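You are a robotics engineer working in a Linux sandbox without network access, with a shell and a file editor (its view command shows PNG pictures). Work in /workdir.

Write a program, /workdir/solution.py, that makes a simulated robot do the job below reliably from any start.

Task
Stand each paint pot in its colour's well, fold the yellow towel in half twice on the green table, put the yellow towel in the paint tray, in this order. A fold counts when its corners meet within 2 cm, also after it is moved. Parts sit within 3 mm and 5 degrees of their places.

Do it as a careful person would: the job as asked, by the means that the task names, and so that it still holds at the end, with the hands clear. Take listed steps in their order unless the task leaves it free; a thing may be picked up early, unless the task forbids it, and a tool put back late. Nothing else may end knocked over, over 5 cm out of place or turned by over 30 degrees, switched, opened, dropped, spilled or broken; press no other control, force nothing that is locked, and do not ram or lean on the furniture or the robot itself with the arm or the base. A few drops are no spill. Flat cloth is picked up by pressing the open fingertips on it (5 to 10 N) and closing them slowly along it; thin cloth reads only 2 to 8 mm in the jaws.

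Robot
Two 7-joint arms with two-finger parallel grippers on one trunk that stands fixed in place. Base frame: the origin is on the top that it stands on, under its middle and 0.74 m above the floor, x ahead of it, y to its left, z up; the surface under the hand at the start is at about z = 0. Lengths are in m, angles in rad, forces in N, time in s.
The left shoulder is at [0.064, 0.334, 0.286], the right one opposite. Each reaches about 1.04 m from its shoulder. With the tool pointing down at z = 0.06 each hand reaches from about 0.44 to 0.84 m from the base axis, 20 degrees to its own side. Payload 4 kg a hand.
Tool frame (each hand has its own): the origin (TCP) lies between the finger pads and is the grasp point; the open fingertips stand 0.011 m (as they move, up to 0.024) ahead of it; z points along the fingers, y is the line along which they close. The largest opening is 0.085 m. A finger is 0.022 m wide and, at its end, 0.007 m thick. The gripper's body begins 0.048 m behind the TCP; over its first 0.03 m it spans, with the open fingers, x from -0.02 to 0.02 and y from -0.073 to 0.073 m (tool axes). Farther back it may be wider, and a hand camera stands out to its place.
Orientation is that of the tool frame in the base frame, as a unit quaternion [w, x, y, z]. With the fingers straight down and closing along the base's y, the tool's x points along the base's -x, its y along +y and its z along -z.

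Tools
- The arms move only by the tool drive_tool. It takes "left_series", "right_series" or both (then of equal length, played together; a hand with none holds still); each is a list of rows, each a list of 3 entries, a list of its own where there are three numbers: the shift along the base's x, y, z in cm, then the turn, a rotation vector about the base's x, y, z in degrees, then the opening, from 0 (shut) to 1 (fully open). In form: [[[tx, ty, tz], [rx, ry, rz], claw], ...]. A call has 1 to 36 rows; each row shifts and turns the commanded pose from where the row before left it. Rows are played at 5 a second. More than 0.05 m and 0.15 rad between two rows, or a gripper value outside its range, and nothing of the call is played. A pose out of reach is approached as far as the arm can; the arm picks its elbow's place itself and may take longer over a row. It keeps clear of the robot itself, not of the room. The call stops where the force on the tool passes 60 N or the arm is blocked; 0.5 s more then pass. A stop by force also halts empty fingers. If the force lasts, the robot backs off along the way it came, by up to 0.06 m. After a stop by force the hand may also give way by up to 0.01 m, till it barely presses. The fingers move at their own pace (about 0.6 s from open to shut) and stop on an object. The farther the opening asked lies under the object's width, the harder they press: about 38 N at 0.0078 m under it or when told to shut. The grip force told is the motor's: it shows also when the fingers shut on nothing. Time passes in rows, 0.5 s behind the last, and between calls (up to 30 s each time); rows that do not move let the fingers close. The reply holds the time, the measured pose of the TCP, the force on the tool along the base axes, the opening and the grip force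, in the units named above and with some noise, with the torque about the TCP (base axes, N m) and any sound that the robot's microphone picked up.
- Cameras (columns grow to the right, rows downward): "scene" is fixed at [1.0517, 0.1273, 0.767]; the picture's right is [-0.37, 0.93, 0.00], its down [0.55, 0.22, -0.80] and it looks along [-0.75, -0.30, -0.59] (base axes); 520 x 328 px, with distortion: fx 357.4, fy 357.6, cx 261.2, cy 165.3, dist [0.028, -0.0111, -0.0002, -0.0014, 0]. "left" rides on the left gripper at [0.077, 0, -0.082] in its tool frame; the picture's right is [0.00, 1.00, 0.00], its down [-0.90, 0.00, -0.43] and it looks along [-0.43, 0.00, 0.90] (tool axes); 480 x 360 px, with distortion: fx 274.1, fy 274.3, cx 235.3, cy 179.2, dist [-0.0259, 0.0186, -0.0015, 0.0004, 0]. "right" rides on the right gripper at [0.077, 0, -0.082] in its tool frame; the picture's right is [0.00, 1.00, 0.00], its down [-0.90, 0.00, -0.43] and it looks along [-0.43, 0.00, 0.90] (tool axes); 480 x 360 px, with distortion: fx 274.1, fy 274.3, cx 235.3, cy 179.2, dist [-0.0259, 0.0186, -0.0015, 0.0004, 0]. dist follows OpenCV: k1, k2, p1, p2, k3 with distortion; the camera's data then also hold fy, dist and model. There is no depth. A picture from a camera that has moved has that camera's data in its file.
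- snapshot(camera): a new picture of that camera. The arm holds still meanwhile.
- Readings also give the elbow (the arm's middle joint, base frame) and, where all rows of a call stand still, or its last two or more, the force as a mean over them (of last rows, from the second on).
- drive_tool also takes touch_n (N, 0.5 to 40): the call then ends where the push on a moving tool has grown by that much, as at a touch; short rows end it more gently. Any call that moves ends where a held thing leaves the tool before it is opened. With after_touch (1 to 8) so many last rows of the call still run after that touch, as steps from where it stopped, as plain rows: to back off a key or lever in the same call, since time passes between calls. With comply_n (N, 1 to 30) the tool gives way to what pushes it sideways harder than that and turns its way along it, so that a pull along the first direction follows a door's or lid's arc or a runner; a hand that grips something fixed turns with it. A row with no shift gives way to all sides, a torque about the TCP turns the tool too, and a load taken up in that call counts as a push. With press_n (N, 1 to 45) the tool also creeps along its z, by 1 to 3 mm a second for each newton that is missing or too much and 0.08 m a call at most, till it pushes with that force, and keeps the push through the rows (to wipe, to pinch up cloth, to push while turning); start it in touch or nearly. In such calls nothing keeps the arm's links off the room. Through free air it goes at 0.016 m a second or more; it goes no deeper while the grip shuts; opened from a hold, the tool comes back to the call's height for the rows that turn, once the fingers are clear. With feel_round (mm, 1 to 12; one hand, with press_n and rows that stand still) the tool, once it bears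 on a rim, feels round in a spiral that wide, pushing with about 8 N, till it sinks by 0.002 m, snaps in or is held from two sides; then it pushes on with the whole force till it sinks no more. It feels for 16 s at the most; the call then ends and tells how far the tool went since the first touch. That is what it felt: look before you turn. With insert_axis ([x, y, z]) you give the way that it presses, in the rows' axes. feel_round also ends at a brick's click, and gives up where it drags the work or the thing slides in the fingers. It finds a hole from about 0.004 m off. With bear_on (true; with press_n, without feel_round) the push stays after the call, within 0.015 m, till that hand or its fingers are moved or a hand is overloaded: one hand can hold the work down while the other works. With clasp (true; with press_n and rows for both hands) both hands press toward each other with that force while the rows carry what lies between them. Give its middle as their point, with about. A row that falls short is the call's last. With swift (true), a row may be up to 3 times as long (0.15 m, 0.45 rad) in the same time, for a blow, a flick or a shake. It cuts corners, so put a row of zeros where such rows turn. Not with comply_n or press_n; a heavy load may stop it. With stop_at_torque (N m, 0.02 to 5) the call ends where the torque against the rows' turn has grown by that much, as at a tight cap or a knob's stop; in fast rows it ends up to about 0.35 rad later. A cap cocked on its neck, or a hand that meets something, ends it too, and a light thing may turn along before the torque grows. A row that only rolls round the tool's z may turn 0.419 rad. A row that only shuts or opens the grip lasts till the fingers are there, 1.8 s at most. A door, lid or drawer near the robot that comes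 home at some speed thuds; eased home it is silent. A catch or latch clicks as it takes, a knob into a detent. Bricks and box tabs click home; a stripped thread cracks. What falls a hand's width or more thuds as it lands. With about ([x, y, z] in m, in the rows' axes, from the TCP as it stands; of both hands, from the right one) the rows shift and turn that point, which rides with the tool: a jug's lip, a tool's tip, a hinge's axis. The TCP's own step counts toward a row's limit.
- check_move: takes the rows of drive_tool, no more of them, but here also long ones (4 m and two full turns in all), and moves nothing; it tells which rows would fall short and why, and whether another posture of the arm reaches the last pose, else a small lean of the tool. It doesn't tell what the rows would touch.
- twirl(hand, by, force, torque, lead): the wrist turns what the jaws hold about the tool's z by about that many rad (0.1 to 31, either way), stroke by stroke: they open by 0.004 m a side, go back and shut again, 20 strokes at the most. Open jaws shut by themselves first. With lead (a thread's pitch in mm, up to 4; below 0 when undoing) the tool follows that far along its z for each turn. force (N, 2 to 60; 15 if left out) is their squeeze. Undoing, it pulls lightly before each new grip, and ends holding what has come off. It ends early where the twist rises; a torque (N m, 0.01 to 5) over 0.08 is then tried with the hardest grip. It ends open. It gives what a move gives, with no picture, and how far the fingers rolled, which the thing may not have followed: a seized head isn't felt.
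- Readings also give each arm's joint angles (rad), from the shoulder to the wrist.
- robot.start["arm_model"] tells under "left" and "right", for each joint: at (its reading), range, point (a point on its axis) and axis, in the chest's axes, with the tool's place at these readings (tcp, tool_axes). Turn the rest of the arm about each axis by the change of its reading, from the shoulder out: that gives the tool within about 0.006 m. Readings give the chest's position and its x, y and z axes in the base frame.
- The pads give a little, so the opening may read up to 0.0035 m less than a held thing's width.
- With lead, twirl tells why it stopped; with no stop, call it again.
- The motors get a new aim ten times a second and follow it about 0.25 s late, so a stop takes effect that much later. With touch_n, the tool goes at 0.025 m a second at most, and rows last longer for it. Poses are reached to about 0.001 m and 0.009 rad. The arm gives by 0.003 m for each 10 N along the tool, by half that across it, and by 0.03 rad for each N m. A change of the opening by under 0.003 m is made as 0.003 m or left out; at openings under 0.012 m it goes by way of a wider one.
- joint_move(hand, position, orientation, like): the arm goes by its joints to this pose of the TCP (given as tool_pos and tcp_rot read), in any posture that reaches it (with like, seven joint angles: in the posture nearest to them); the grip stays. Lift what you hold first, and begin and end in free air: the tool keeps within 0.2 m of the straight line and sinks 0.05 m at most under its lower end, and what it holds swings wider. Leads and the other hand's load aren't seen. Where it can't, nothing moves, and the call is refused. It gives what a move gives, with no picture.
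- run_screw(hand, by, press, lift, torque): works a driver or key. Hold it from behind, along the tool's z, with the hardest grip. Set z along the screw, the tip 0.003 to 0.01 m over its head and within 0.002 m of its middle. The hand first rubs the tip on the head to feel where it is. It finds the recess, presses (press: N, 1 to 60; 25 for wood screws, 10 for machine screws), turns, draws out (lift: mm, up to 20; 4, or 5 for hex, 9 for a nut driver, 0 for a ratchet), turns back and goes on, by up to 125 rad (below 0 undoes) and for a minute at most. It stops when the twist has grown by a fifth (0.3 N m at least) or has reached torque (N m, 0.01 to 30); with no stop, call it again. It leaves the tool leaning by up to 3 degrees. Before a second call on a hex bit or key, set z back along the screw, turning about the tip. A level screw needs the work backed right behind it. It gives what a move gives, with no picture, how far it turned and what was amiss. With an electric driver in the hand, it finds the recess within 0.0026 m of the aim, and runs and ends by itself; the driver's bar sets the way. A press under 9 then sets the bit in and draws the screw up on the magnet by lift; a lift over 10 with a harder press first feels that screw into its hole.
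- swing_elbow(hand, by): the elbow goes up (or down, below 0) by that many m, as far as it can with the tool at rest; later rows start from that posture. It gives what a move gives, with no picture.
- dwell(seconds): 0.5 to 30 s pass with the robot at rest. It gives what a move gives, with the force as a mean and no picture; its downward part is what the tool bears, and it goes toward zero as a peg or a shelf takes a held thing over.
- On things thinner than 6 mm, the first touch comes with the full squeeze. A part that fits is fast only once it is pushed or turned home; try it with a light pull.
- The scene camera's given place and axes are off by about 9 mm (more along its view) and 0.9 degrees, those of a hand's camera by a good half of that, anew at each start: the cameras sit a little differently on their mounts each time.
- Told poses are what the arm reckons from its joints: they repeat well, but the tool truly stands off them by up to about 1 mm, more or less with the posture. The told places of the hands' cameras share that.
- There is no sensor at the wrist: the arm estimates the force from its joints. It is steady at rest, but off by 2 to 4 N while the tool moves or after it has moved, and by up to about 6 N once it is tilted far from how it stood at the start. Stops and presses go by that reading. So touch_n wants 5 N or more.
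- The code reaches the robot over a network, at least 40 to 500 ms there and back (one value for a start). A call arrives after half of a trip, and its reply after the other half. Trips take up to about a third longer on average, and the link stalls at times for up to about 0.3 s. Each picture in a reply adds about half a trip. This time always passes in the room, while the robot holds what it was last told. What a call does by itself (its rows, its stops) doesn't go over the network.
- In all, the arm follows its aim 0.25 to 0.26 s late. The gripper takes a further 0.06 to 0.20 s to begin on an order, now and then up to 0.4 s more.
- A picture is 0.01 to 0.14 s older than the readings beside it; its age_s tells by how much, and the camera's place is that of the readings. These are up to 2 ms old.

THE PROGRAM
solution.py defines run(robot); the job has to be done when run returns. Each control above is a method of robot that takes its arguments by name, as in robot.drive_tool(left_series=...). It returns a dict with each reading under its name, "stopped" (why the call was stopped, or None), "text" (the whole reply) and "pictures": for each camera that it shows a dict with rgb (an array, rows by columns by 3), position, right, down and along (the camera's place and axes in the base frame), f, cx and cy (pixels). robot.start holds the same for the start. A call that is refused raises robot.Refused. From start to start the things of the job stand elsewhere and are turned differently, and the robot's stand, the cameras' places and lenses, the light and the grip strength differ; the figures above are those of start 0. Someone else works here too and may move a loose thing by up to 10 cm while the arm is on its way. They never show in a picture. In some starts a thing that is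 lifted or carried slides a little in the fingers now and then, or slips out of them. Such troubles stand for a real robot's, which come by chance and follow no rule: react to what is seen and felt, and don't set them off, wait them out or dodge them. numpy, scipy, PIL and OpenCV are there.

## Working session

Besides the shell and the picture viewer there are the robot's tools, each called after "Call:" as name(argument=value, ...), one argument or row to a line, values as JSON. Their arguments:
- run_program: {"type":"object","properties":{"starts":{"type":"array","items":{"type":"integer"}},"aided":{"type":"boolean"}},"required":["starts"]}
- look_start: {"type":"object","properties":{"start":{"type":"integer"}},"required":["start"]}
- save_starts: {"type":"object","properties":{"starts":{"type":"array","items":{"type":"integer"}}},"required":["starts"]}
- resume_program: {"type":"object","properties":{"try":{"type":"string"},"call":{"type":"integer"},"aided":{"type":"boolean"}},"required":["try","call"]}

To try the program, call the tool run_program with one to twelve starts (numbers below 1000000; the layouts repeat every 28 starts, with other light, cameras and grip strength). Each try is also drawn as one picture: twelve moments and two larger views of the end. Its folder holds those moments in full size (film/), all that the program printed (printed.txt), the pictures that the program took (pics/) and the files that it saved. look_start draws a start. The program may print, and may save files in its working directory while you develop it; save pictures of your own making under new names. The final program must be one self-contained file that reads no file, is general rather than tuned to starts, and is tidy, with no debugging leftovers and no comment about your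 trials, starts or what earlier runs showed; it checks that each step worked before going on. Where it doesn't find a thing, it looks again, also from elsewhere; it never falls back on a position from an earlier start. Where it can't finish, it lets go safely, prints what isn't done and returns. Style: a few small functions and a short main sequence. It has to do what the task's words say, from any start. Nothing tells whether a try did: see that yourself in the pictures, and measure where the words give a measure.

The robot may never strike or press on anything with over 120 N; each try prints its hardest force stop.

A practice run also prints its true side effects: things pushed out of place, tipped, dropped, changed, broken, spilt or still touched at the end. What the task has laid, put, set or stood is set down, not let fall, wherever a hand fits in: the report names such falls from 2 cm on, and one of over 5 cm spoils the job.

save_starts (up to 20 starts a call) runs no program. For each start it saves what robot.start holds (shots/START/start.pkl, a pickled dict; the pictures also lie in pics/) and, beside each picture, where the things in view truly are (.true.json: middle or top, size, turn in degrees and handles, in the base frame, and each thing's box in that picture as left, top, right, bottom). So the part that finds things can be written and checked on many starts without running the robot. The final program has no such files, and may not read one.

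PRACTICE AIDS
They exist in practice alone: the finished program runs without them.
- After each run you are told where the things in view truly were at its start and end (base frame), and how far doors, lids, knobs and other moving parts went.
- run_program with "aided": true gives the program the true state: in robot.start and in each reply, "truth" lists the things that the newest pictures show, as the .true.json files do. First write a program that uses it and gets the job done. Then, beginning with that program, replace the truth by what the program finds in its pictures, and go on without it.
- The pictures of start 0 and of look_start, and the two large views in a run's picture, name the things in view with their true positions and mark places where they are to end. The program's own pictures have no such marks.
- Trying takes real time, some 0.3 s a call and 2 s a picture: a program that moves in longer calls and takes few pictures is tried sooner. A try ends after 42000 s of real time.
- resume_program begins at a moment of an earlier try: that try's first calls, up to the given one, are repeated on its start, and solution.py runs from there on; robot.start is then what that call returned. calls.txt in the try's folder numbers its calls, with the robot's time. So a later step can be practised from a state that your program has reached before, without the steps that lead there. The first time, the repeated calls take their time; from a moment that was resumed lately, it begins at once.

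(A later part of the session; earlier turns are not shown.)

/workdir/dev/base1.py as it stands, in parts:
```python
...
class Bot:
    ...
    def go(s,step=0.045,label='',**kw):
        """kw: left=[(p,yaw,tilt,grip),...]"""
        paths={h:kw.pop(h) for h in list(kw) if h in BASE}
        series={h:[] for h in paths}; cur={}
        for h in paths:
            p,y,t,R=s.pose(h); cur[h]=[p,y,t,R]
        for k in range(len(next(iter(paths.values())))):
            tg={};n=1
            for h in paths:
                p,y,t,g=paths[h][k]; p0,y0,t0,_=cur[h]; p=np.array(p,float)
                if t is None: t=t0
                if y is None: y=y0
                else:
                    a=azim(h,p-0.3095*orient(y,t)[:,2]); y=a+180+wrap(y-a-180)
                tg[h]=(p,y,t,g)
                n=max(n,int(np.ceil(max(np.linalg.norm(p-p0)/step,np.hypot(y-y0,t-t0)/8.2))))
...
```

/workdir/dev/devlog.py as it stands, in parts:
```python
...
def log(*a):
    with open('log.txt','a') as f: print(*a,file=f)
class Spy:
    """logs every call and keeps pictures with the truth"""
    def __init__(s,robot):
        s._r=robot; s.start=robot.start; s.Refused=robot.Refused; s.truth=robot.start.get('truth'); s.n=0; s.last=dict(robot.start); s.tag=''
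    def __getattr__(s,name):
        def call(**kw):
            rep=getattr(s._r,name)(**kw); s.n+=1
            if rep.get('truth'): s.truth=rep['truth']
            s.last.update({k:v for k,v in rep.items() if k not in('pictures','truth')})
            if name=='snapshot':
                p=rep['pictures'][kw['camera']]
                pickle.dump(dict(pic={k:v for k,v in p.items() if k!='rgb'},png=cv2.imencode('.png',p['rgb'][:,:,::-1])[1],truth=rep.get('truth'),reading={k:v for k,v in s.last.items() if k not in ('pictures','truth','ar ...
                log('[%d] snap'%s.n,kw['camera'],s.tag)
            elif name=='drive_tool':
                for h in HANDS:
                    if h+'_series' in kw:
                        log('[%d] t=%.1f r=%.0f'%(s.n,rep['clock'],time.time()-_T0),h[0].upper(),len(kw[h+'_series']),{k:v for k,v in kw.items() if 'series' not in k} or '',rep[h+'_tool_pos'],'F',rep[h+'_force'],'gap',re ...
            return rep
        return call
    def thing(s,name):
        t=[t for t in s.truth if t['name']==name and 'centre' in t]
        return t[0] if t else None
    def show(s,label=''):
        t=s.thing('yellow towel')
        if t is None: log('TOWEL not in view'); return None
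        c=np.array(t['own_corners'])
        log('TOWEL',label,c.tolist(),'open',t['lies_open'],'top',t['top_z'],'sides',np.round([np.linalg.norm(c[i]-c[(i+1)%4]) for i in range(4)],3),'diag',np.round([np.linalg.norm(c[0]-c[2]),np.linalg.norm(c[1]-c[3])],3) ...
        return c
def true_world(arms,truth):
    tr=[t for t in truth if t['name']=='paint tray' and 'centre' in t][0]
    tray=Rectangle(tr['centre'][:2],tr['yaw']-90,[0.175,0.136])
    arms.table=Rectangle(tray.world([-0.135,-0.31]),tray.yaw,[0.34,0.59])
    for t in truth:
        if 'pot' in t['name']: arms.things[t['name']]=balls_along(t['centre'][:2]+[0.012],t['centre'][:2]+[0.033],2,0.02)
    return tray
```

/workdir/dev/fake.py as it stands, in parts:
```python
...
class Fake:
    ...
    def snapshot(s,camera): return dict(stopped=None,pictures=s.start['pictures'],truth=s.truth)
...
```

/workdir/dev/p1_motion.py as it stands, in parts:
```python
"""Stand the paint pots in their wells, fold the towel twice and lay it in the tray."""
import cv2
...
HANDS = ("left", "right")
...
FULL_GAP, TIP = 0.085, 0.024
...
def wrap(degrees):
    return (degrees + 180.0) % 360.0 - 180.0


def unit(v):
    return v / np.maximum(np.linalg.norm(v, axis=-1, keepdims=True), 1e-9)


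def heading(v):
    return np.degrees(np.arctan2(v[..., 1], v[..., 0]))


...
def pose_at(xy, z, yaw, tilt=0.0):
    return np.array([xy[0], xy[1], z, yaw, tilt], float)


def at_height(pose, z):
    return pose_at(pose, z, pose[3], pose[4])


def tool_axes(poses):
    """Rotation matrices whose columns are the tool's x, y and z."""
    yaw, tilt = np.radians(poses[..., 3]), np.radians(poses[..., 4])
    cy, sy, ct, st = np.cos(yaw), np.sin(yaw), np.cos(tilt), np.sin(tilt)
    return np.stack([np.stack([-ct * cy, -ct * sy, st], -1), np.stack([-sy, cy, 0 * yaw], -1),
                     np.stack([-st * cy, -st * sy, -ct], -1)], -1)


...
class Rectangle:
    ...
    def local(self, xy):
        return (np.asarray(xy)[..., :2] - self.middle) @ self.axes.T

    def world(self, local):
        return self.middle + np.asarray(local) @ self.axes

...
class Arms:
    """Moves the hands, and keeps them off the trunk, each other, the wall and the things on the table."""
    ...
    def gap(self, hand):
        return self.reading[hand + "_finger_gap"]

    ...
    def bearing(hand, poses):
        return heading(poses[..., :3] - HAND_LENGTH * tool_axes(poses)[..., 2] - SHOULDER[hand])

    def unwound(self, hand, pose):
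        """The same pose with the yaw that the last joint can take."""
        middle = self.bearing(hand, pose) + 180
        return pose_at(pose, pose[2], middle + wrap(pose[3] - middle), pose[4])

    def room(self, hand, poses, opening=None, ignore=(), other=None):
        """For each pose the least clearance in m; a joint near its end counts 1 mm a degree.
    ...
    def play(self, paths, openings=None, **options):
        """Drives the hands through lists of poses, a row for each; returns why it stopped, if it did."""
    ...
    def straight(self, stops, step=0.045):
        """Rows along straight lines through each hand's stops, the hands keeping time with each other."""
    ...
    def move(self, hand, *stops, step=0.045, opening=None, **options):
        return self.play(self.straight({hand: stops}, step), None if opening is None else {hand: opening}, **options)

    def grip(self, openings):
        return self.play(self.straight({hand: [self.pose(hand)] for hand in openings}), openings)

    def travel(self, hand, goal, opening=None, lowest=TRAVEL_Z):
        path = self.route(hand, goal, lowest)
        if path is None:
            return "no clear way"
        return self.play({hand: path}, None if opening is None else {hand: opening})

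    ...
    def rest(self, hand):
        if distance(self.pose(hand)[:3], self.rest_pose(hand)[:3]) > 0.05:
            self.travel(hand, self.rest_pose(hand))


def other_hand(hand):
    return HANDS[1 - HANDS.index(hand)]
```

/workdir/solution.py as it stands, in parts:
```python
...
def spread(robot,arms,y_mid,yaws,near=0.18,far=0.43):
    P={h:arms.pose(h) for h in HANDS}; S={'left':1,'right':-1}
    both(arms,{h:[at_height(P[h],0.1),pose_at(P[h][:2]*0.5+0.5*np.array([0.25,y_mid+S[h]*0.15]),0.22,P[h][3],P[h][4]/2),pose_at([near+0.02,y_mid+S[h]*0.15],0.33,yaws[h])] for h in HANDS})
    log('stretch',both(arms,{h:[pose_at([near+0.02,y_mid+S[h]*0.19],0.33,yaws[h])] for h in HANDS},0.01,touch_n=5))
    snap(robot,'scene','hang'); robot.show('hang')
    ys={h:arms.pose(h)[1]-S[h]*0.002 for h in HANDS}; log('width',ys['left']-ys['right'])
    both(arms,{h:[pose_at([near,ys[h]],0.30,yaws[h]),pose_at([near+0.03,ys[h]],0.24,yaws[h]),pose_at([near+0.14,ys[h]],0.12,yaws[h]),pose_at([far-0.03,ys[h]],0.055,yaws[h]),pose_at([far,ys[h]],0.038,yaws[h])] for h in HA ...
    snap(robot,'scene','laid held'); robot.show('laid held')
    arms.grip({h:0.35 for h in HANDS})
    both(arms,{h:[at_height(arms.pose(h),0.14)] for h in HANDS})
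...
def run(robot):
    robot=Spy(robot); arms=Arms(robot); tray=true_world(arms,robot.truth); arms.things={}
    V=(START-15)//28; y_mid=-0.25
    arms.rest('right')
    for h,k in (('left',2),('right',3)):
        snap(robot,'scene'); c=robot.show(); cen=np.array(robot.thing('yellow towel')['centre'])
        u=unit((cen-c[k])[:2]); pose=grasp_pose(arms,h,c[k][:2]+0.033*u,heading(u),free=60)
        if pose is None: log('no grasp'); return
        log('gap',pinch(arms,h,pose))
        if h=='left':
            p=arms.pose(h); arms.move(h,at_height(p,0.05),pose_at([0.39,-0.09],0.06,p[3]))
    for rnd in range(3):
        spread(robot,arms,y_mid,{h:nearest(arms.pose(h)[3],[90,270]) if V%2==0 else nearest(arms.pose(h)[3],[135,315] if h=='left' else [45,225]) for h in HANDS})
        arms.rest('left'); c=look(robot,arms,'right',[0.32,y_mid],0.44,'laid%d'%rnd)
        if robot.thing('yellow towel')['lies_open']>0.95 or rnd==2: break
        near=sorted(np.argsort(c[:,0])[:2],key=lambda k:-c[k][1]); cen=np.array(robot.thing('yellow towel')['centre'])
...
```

View /workdir/viz/a.png

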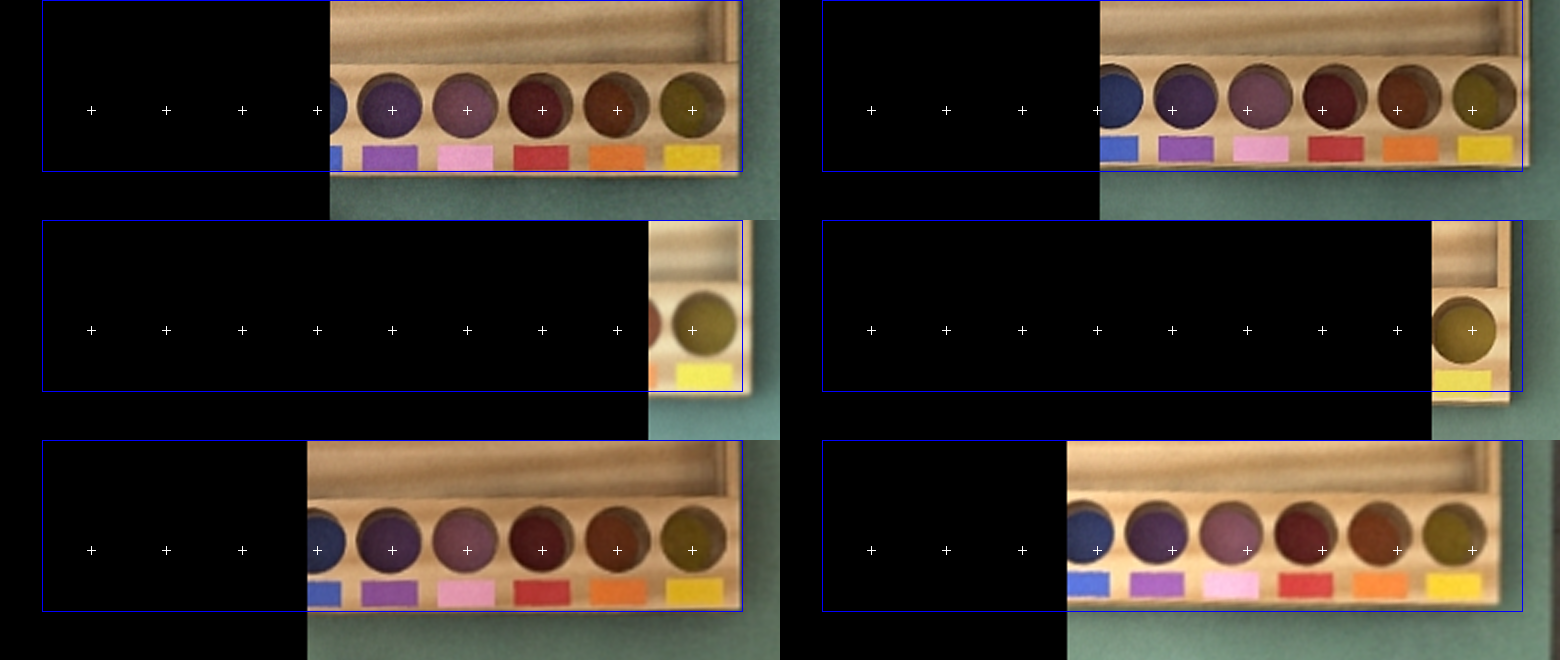

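View /workdir/start0/pics/000_scene.png

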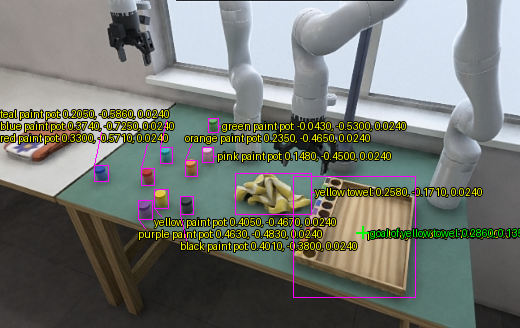

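```bash
cd /workdir
cat > dev/exp5.py <<'E'

def snap(robot,c,tag=''):
    robot.tag=tag
    return robot.snapshot(camera=c)['pictures'][c]
def view_pose(arms,hand,xy,height,yaws=range(0,360,15)):
    best=None
    for tilt in (12,0):
      for yaw in yaws:
        R=tool_axes(pose_at([0,0],0,yaw,tilt)); cam=R@[0.077,0,-0.082]; look=R@np.array([-np.sin(np.radians(13)),0,np.cos(np.radians(13))])
        c=np.r_[xy,0]-look*height/-look[2]
        pose=np.r_[c-cam,yaw,tilt]
        r=arms.room(hand,pose)[0]
        cost=abs(arms.unwound(hand,pose)[3]-arms.pose(hand)[3])/90+(12-tilt)/6
        if r>0.004 and (best is None or cost<best[0]): best=(cost,pose)
    return None if best is None else best[1]
def look(robot,arms,hand,xy,height,tag,yaws=(0,180,20,-20,160,200)):
    p=view_pose(arms,hand,xy,height,yaws)
    if p is None: p=view_pose(arms,hand,xy,height)
    if p is not None: log('look',arms.travel(hand,p,opening=1.0))
    snap(robot,hand,tag); return robot.show(tag)
def reach_of(opening):
    s=np.clip((np.asarray(opening)*0.0425-0.005)/0.057,0,1)
    return TIP-0.057*(1-np.sqrt(1-s*s))*0.93
def tip_pose(xy,z,y,t,opening=0):
    tip=tool_axes(pose_at([0,0],0,y,t))[:,2]*reach_of(opening)
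    return np.r_[np.r_[xy,z+0.011*abs(np.sin(np.radians(t)))]-tip,y,t]
def grasp_pose(arms,hand,xy,yaw,opening,free=0,other=None,tilts=(0,-10,10,-17,17,-24,24,-31,-38),then=None):
    best=None
    for dy in np.arange(-free,free+1,10):
        for y in (yaw+dy,yaw+dy+180):
            for t in tilts:
                pose=tip_pose(xy,0.001,y,t,opening)
                ps=[at_height(pose,z) for z in (pose[2],0.07,0.125,0.16)]
                r=arms.room(hand,np.array(ps),opening,other=other,ignore=list(arms.things)).min()
                cost=abs(t)+abs(dy)*0.4+abs(wrap(y-arms.bearing(hand,pose)-180))*0.03
                if then is not None:
                    u=arms.unwound(hand,pose); e=np.r_[then[0],u[3]+then[1],0]
                    if abs(e[3]-arms.bearing(hand,e)-180)>150: cost+=100
                if r>0.004 and (best is None or cost<best[0]): best=(cost,pose)
    return None if best is None else best[1]
def pinch(arms,hand,pose,opening,press=7,above=0.012,step=0.06,ff=1.0,still=4):
    log('pinch',hand,pose,'op',opening,press,step,ff,arms.travel(hand,at_height(pose,pose[2]+above),opening=opening,lowest=0.11))
    arms.move(hand,at_height(pose,pose[2]-0.016),step=0.01,touch_n=6)
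    n=int(round(opening/step)); ops=np.r_[[opening]*still,np.linspace(opening,0,n+1)[1:],0]
    p=arms.pose(hand); path=np.array([p]*len(ops)); path[:,:3]-=ff*(reach_of(ops)-reach_of(opening))[:,None]*tool_axes(p)[:,2]
    path[still:,2]+=0.00002*np.arange(1,len(ops)-still+1)
    arms.play({hand:path},{hand:ops},press_n=press)
    return arms.gap(hand)
def both(arms,stops,step=0.04,**kw):
    paths=arms.straight(stops,step)
    log('room',[round(float(arms.room(h,paths[h],other=paths.get(other_hand(h))).min()),3) for h in paths])
    return arms.play(paths,**kw)
def spread(robot,arms,y_mid,yaws,style):
    P={h:arms.pose(h) for h in HANDS}; S={'left':1,'right':-1}
    x0={'fwd':0.24,'back':0.42,'edge':0.42}[style]
    both(arms,{h:[at_height(P[h],0.1),pose_at(P[h][:2]*0.5+0.5*np.array([0.33,y_mid+S[h]*0.11]),0.22,(P[h][3]+yaws[h])/2,P[h][4]/2),pose_at([0.33,y_mid+S[h]*0.11],0.35,yaws[h])] for h in HANDS})
    log('stretch',both(arms,{h:[pose_at([0.33,y_mid+S[h]*0.2],0.35,yaws[h])] for h in HANDS},0.01,touch_n=5))
    snap(robot,'scene','hang'); robot.show('hang')
    ys={h:arms.pose(h)[1] for h in HANDS}; log('width',ys['left']-ys['right'])
    way={'fwd':[(0.19,0.36),(0.23,0.29),(0.30,0.17),(0.39,0.075),(0.45,0.04)],
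         'back':[(0.47,0.35),(0.43,0.28),(0.36,0.17),(0.27,0.075),(0.21,0.04)],
         'edge':[(0.54,0.34),(0.54,0.16),(0.48,0.07),(0.21,0.04)]}[style]
    log('lay',both(arms,{h:[pose_at([x,ys[h]],z,yaws[h]) for x,z in way] for h in HANDS}))
    snap(robot,'scene','laid held'); robot.show('laid held')
    arms.grip({h:0.5 for h in HANDS})
    both(arms,{h:[at_height(arms.pose(h),0.14)] for h in HANDS})
def put_pot(robot,arms,tray,name,k,off):
    h='right'; xy=np.array([t for t in robot.start['truth'] if t['name']==name][0]['centre'][:2]); well=tray.world([0.03756*(4-k),-0.099])+off
    best=None
    for tilt in (0,-10,-20,-30):
        for yaw in range(0,360,10):
            g=pose_at(xy,0.05,yaw,tilt); r=arms.room(h,np.array([g,at_height(g,0.09),at_height(g,0.16)]),0.62,ignore=[name]).min()
            cost=abs(tilt)+abs(arms.unwound(h,g)[3]-180)*0.05
            if r>0.003 and (best is None or cost<best[0]): best=(cost,g)
    g=best[1]; log('POT',name,g,arms.travel(h,at_height(g,0.085),opening=0.62,lowest=0.13)); snap(robot,h,'over pot')
    arms.move(h,g,step=0.02); arms.grip({h:0.3}); del arms.things[name]
    w=pose_at(well,0.085,180,g[4]); arms.travel(h,w,lowest=0.13); snap(robot,h,'over well')
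    stop=arms.move(h,at_height(w,0.05),step=0.01,touch_n=6); z=arms.pose(h)[2]; how='touch'
    if z>0.062:
        arms.play({h:np.array([arms.pose(h)]*3)},press_n=8,feel_round=4,insert_axis=[0,0,-1]); how='feel '+robot.last['text'][-200:]
    z2=arms.pose(h)[2]
    arms.grip({h:0.55}); arms.move(h,at_height(arms.pose(h),0.14)); snap(robot,h,'placed'); t=robot.thing(name)
    log('PLACED',name,'off',off,'z',round(z,4),round(z2,4),t and (np.round(tray.local(t['centre'])-[0.03756*(4-k),0],4),t['centre'][2],t.get('tilt')),how)
def run(robot):
    robot=Spy(robot); arms=Arms(robot); tray=true_world(arms,robot.truth)
    V=(START-15)//28%12; y_mid=-0.33
    arms.things['towel']=np.array([[0.25,-0.2,0,0.08]])
    arms.rest('left')
    offs=[[0,0],[0.001,0],[0.002,0],[0.003,0],[-0.001,0],[-0.002,0],[-0.003,0],[0,0.002],[0,0.004],[0,-0.002],[0,-0.004],[0.002,0.002]]
    for i,(name,k) in enumerate((('yellow',0),('red',2),('orange',1),('blue',5))):
        put_pot(robot,arms,tray,name+' paint pot',k,np.array(offs[(V+i*5)%12]))
    arms.things={}; arms.rest('right')
    style=['fwd','back','edge'][V%3]; op=[0.4,0.55,0.7,0.85][V//3]; yaws={}
    back=1 if style=='fwd' else -1
    for h,k,S in (('left',2,1),('right',3,-1)):
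      for attempt in range(3):
        snap(robot,'scene'); c=robot.show(); cen=np.array(robot.thing('yellow towel')['centre'])
        u=unit((cen-c[k])[:2]); turn=wrap(heading(np.array([-0.5*back,-S]))-heading(u))
        o=min(op+0.15*attempt,0.9)
        pose=grasp_pose(arms,h,c[k][:2]+(0.016+o*0.0425)*u,heading(u),o,free=40,then=([0.33,y_mid+S*0.15,0.2],turn))
        if pose is None: log('no grasp'); return
        g=pinch(arms,h,pose,o); log('GAP first',h,o,g); p=arms.pose(h); yaws[h]=p[3]+turn
        if g>0.0012: break
        arms.grip({h:0.5}); arms.move(h,at_height(p,0.12))
      if h=='left': arms.move(h,at_height(p,0.05),pose_at([0.39,-0.10],0.06,p[3]))
    spread(robot,arms,y_mid,yaws,style)
    arms.rest('left'); c=look(robot,arms,'right',[0.32,y_mid],0.44,'laid '+style)
    T=[(o,d,pr,st,ff) for o in (0.45,0.6,0.75,0.9) for d in (0,90) for pr,st,ff in ((7,0.06,1.0),(7,0.12,1.0),(10,0.06,0.5))]
    for i,(u,v) in enumerate(((0.5,0.5),(0.78,0.7),(0.22,0.7),(0.75,0.3))):
        o,d,pr,st,ff=T[(V*2+i*7)%24]
        xy=((c[0]*(1-u)+c[1]*u)*(1-v)+(c[3]*(1-u)+c[2]*u)*v)[:2]
        pose=grasp_pose(arms,'right',xy,heading(c[1]-c[0]+c[2]-c[3])+d,o)
        if pose is None: continue
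        t0=robot.last['clock']; g=pinch(arms,'right',pose,o,pr,step=st,ff=ff); p=arms.pose('right'); snap(robot,'right','pinched %s %s'%(o,d))
        stop=arms.move('right',at_height(p,0.06),at_height(p,0.032),step=0.02)
        log('SURVEY',o,d,pr,st,ff,'tilt',pose[4],'gap',g,arms.gap('right'),stop)
        arms.grip({'right':o}); arms.move('right',at_height(p,0.12)); snap(robot,'right','after'); c=robot.show()
    look(robot,arms,'right',[0.32,y_mid],0.44,'end')
E
cat dev/p1_motion.py dev/devlog.py dev/exp5.py > solution.py; cat dev/fake.py; cd /workdir && python3 dev/fake.py 15 9 2>&1 | tail -5; ls
```

```text
"""kinematic stand-in for the robot: catches crashes and illegal rows before a real run"""
import sys,pickle,json,numpy as np,os,importlib.util
from scipy.spatial.transform import Rotation as Rot
class Fake:
    class Refused(Exception): pass
    def __init__(s,n,mod):
        s.m=mod; s.start=pickle.load(open(f'/workdir/shots/{n}/start.pkl','rb')); s.truth=json.load(open(f'/workdir/shots/{n}/pics/000_scene.true.json'))['things']
        s.start['truth']=s.truth; s.r={k:v for k,v in s.start.items() if k not in('pictures','arm_model')}; s.rows=0
    def drive_tool(s,**kw):
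        for h in ('left','right'):
            if h+'_series' not in kw: continue
            rows=kw[h+'_series']; assert 1<=len(rows)<=36; s.r['clock']+=len(rows)*0.2/len([k for k in kw if 'series' in k])
            p=np.array(s.r[h+'_tool_pos']);w,x,y,z=s.r[h+'_tcp_rot'];R=Rot.from_quat([x,y,z,w])
            for t,r,g in rows:
                assert np.linalg.norm(t)<=5 and np.linalg.norm(np.radians(r))<=0.15 and 0<=g<=1,(t,r,g)
                p=p+np.array(t)/100;R=Rot.from_rotvec(r,degrees=True)*R
            p[2]=max(p[2],0.024)
            x,y,z,w=R.as_quat();s.r[h+'_tool_pos']=p.round(4).tolist();s.r[h+'_tcp_rot']=[w,x,y,z];s.r[h+'_finger_gap']=max(g*0.085,0.0024)
            yaw,tilt,_=Rot.from_matrix(R.as_matrix()*[-1,1,-1]).as_euler('ZYX',degrees=True);pose=np.r_[p,yaw,tilt]
            q=list(s.r[h+'_joint angles']);q[6]=np.radians(s.m.wrap(yaw-s.m.Arms.bearing(h,pose)-180))*(1 if h=='right' else -1);s.r[h+'_joint angles']=q
            s.r[h+'_elbow']=s.m.posture(h,pose)[0].tolist()
        s.r['clock']+=0.7
        return dict(s.r,pictures={})
    def snapshot(s,camera): return dict(stopped=None,pictures=s.start['pictures'],truth=s.truth)
    def dwell(s,seconds): return dict(s.r,pictures={})
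if __name__=='__main__':
    for n in sys.argv[1:]:
        d=f'/tmp/fake_start{n}'; os.system(f'rm -rf {d}; mkdir -p {d}'); os.chdir(d)
        spec=importlib.util.spec_from_file_location('sol','/workdir/solution.py');mod=importlib.util.module_from_spec(spec);spec.loader.exec_module(mod)
        f=Fake(int(n)%28,mod); mod.run(f); print(n,'clock',f.r['clock'])
15 clock 155.0999999999999
9 clock 159.09999999999988
dev
pics
runs
shots
solution.py
start0
viz
```

```bash
cd /workdir && grep -vE "^\[|^TOWEL" /tmp/fake_start15/log.txt | cut -c1-150 | head -50
```

```text
POT yellow paint pot [  0.317  -0.434   0.05  180.      0.   ] None
PLACED yellow paint pot off [0 0] z 0.05 0.05 (array([-0.1192, -0.544 ]), 0.024, 0) touch
POT red paint pot [  0.34   -0.521   0.05  180.      0.   ] None
PLACED red paint pot off [-0.002  0.   ] z 0.05 0.05 (array([-0.0211, -0.631 ]), 0.024, 0) touch
POT orange paint pot [  0.144  -0.506   0.05  170.    -20.   ] None
PLACED orange paint pot off [ 0.    -0.004] z 0.05 0.05 (array([-0.2547, -0.616 ]), 0.024, 0) touch
POT blue paint pot [  0.36   -0.582   0.05  180.      0.   ] None
PLACED blue paint pot off [0.003 0.   ] z 0.05 0.05 (array([ 0.1116, -0.692 ]), 0.024, 0) touch
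pinch left [ 0.254  -0.098   0.0238 88.2643  0.    ] op 0.4 7 0.06 1.0 None
GAP first left 0.4 0.0024
pinch right [  0.1711  -0.2368   0.0262 172.6865 -31.    ] op 0.4 7 0.06 1.0 None
GAP first right 0.4 0.0024
room [-0.031, -0.031]
room [0.009, 0.022]
stretch None
width 0.4
room [0.023, 0.021]
lay None
room [0.044, 0.026]
look None
pinch right [  0.231   -0.2081   0.0256 231.9743 -17.    ] op 0.45 7 0.06 1.0 None
SURVEY 0.45 0 7 0.06 1.0 tilt -17.0 gap 0.0024 0.0024 None
pinch right [  0.2483  -0.143    0.0231 231.9743 -10.    ] op 0.6 7 0.12 1.0 None
SURVEY 0.6 0 7 0.12 1.0 tilt -10.0 gap 0.0024 0.0024 None
pinch right [  0.1843  -0.2296   0.0217 231.9743 -24.    ] op 0.75 10 0.06 0.5 None
SURVEY 0.75 0 10 0.06 0.5 tilt -24.0 gap 0.0024 0.0024 None
pinch right [  0.2712  -0.2062   0.0176 141.9743 -17.    ] op 0.9 7 0.06 1.0 None
SURVEY 0.9 90 7 0.06 1.0 tilt -17.0 gap 0.0024 0.0024 None
look None
```

```bash
cd /workdir && python3 - <<'E'
import re
s=open('dev/exp5.py').read()
s=s.replace("S[h]*0.11]),0.22","S[h]*0.13]),0.22").replace("y_mid+S[h]*0.11],0.35","y_mid+S[h]*0.125],0.35")
s=s.replace("    return arms.play(paths,**kw)","    for h in paths:\n        r=arms.room(h,paths[h],other=paths.get(other_hand(h)))\n        if r.min()<0: log('tight',h,paths[h][r.argmin()],r.min(),arms.room(h,paths[h],other=False).min())\n    return arms.play(paths,**kw)")
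open('dev/exp5.py','w').write(s)
E
cat dev/p1_motion.py dev/devlog.py dev/exp5.py > solution.py; python3 dev/fake.py 15 43 71 155 267 2>&1 | tail -5; grep -E "tight|^room" /tmp/fake_start{15,43,71,155,267}/log.txt | cut -c1-150
```

```text
15 clock 154.6999999999999
43 clock 143.89999999999998
71 clock 153.49999999999994
155 clock 153.6999999999999
267 clock 158.09999999999985
/tmp/fake_start15/log.txt:room [-0.012, -0.012]
/tmp/fake_start15/log.txt:tight left [ 0.3557 -0.1579  0.2386 74.0761  0.    ] -0.012321255916415945 0.010808880336193582
/tmp/fake_start15/log.txt:tight right [  0.2621  -0.3637   0.2386 226.3314 -13.2857] -0.012321255916415945 0.005166097234185201
/tmp/fake_start15/log.txt:room [0.013, 0.033]
/tmp/fake_start15/log.txt:room [0.023, 0.021]
/tmp/fake_start15/log.txt:room [0.044, 0.026]
/tmp/fake_start43/log.txt:room [0.011, 0.005]
/tmp/fake_start43/log.txt:room [0.013, 0.033]
/tmp/fake_start43/log.txt:room [0.003, -0.002]
/tmp/fake_start43/log.txt:tight right [  0.21    -0.53     0.04   213.4349   0.    ] -0.0019061130128809136 -0.0019061130128809136
/tmp/fake_start43/log.txt:room [0.031, 0.003]
/tmp/fake_start71/log.txt:room [0.011, 0.005]
/tmp/fake_start71/log.txt:room [0.013, 0.033]
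/tmp/fake_start71/log.txt:room [-0.02, -0.002]
/tmp/fake_start71/log.txt:tight left [  0.505   -0.13     0.3417 116.5651   0.    ] -0.02 -0.02
/tmp/fake_start71/log.txt:tight right [  0.21    -0.53     0.04   213.4349   0.    ] -0.0019061130128809136 -0.0019061130128809136
/tmp/fake_start71/log.txt:room [0.031, 0.003]
/tmp/fake_start155/log.txt:room [0.011, 0.009]
/tmp/fake_start155/log.txt:room [0.013, 0.033]
/tmp/fake_start155/log.txt:room [-0.02, -0.002]
/tmp/fake_start155/log.txt:tight left [  0.505   -0.13     0.3417 116.5651   0.    ] -0.02 -0.02
/tmp/fake_start155/log.txt:tight right [  0.21    -0.53     0.04   203.4349   0.    ] -0.0019061130128809136 -0.0019061130128809136
/tmp/fake_start155/log.txt:room [0.031, 0.003]
/tmp/fake_start267/log.txt:room [-0.007, -0.007]
/tmp/fake_start267/log.txt:tight left [ 0.3729 -0.1286  0.1686 81.1702  0.    ] -0.0071116510429341025 0.010808880336193582
/tmp/fake_start267/log.txt:tight right [  0.2291  -0.2969   0.1686 189.509  -22.1429] -0.007111651042934099 0.00637428119584257
/tmp/fake_start267/log.txt:room [0.013, 0.033]
/tmp/fake_start267/log.txt:room [0.023, 0.021]
/tmp/fake_start267/log.txt:room [0.044, 0.026]
```

```bash
cd /workdir && python3 - <<'E'
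s=open('dev/exp5.py').read()
s=s.replace("'edge':[(0.54,0.34),(0.54,0.16),(0.48,0.07),(0.21,0.04)]","'edge':[(0.47,0.33),(0.535,0.26),(0.535,0.13),(0.48,0.06),(0.25,0.04)]")
s=s.replace("V=(START-15)//28%12; y_mid=-0.33","V=(START-15)//28%12; y_mid=-0.27 if V%3==2 else -0.33")
open('dev/exp5.py','w').write(s)
E
cat dev/p1_motion.py dev/devlog.py dev/exp5.py > solution.py; python3 dev/fake.py 71 155 2>&1 | tail -5; grep -E "tight|^room" /tmp/fake_start{71,155}/log.txt | cut -c1-150
```

```text
71 clock 152.29999999999995
155 clock 152.4999999999999
/tmp/fake_start71/log.txt:room [0.015, 0.005]
/tmp/fake_start71/log.txt:room [0.021, 0.032]
/tmp/fake_start71/log.txt:room [0.02, -0.004]
/tmp/fake_start71/log.txt:tight right [  0.25    -0.47     0.04   213.4349   0.    ] -0.0038779870329726193 -0.0038779870329726193
/tmp/fake_start71/log.txt:room [0.027, 0.0]
/tmp/fake_start155/log.txt:room [0.017, 0.009]
/tmp/fake_start155/log.txt:room [0.021, 0.032]
/tmp/fake_start155/log.txt:room [0.02, -0.004]
/tmp/fake_start155/log.txt:tight right [  0.25    -0.47     0.04   203.4349   0.    ] -0.0038779870329726193 -0.0038779870329726193
/tmp/fake_start155/log.txt:room [0.027, 0.0]
```

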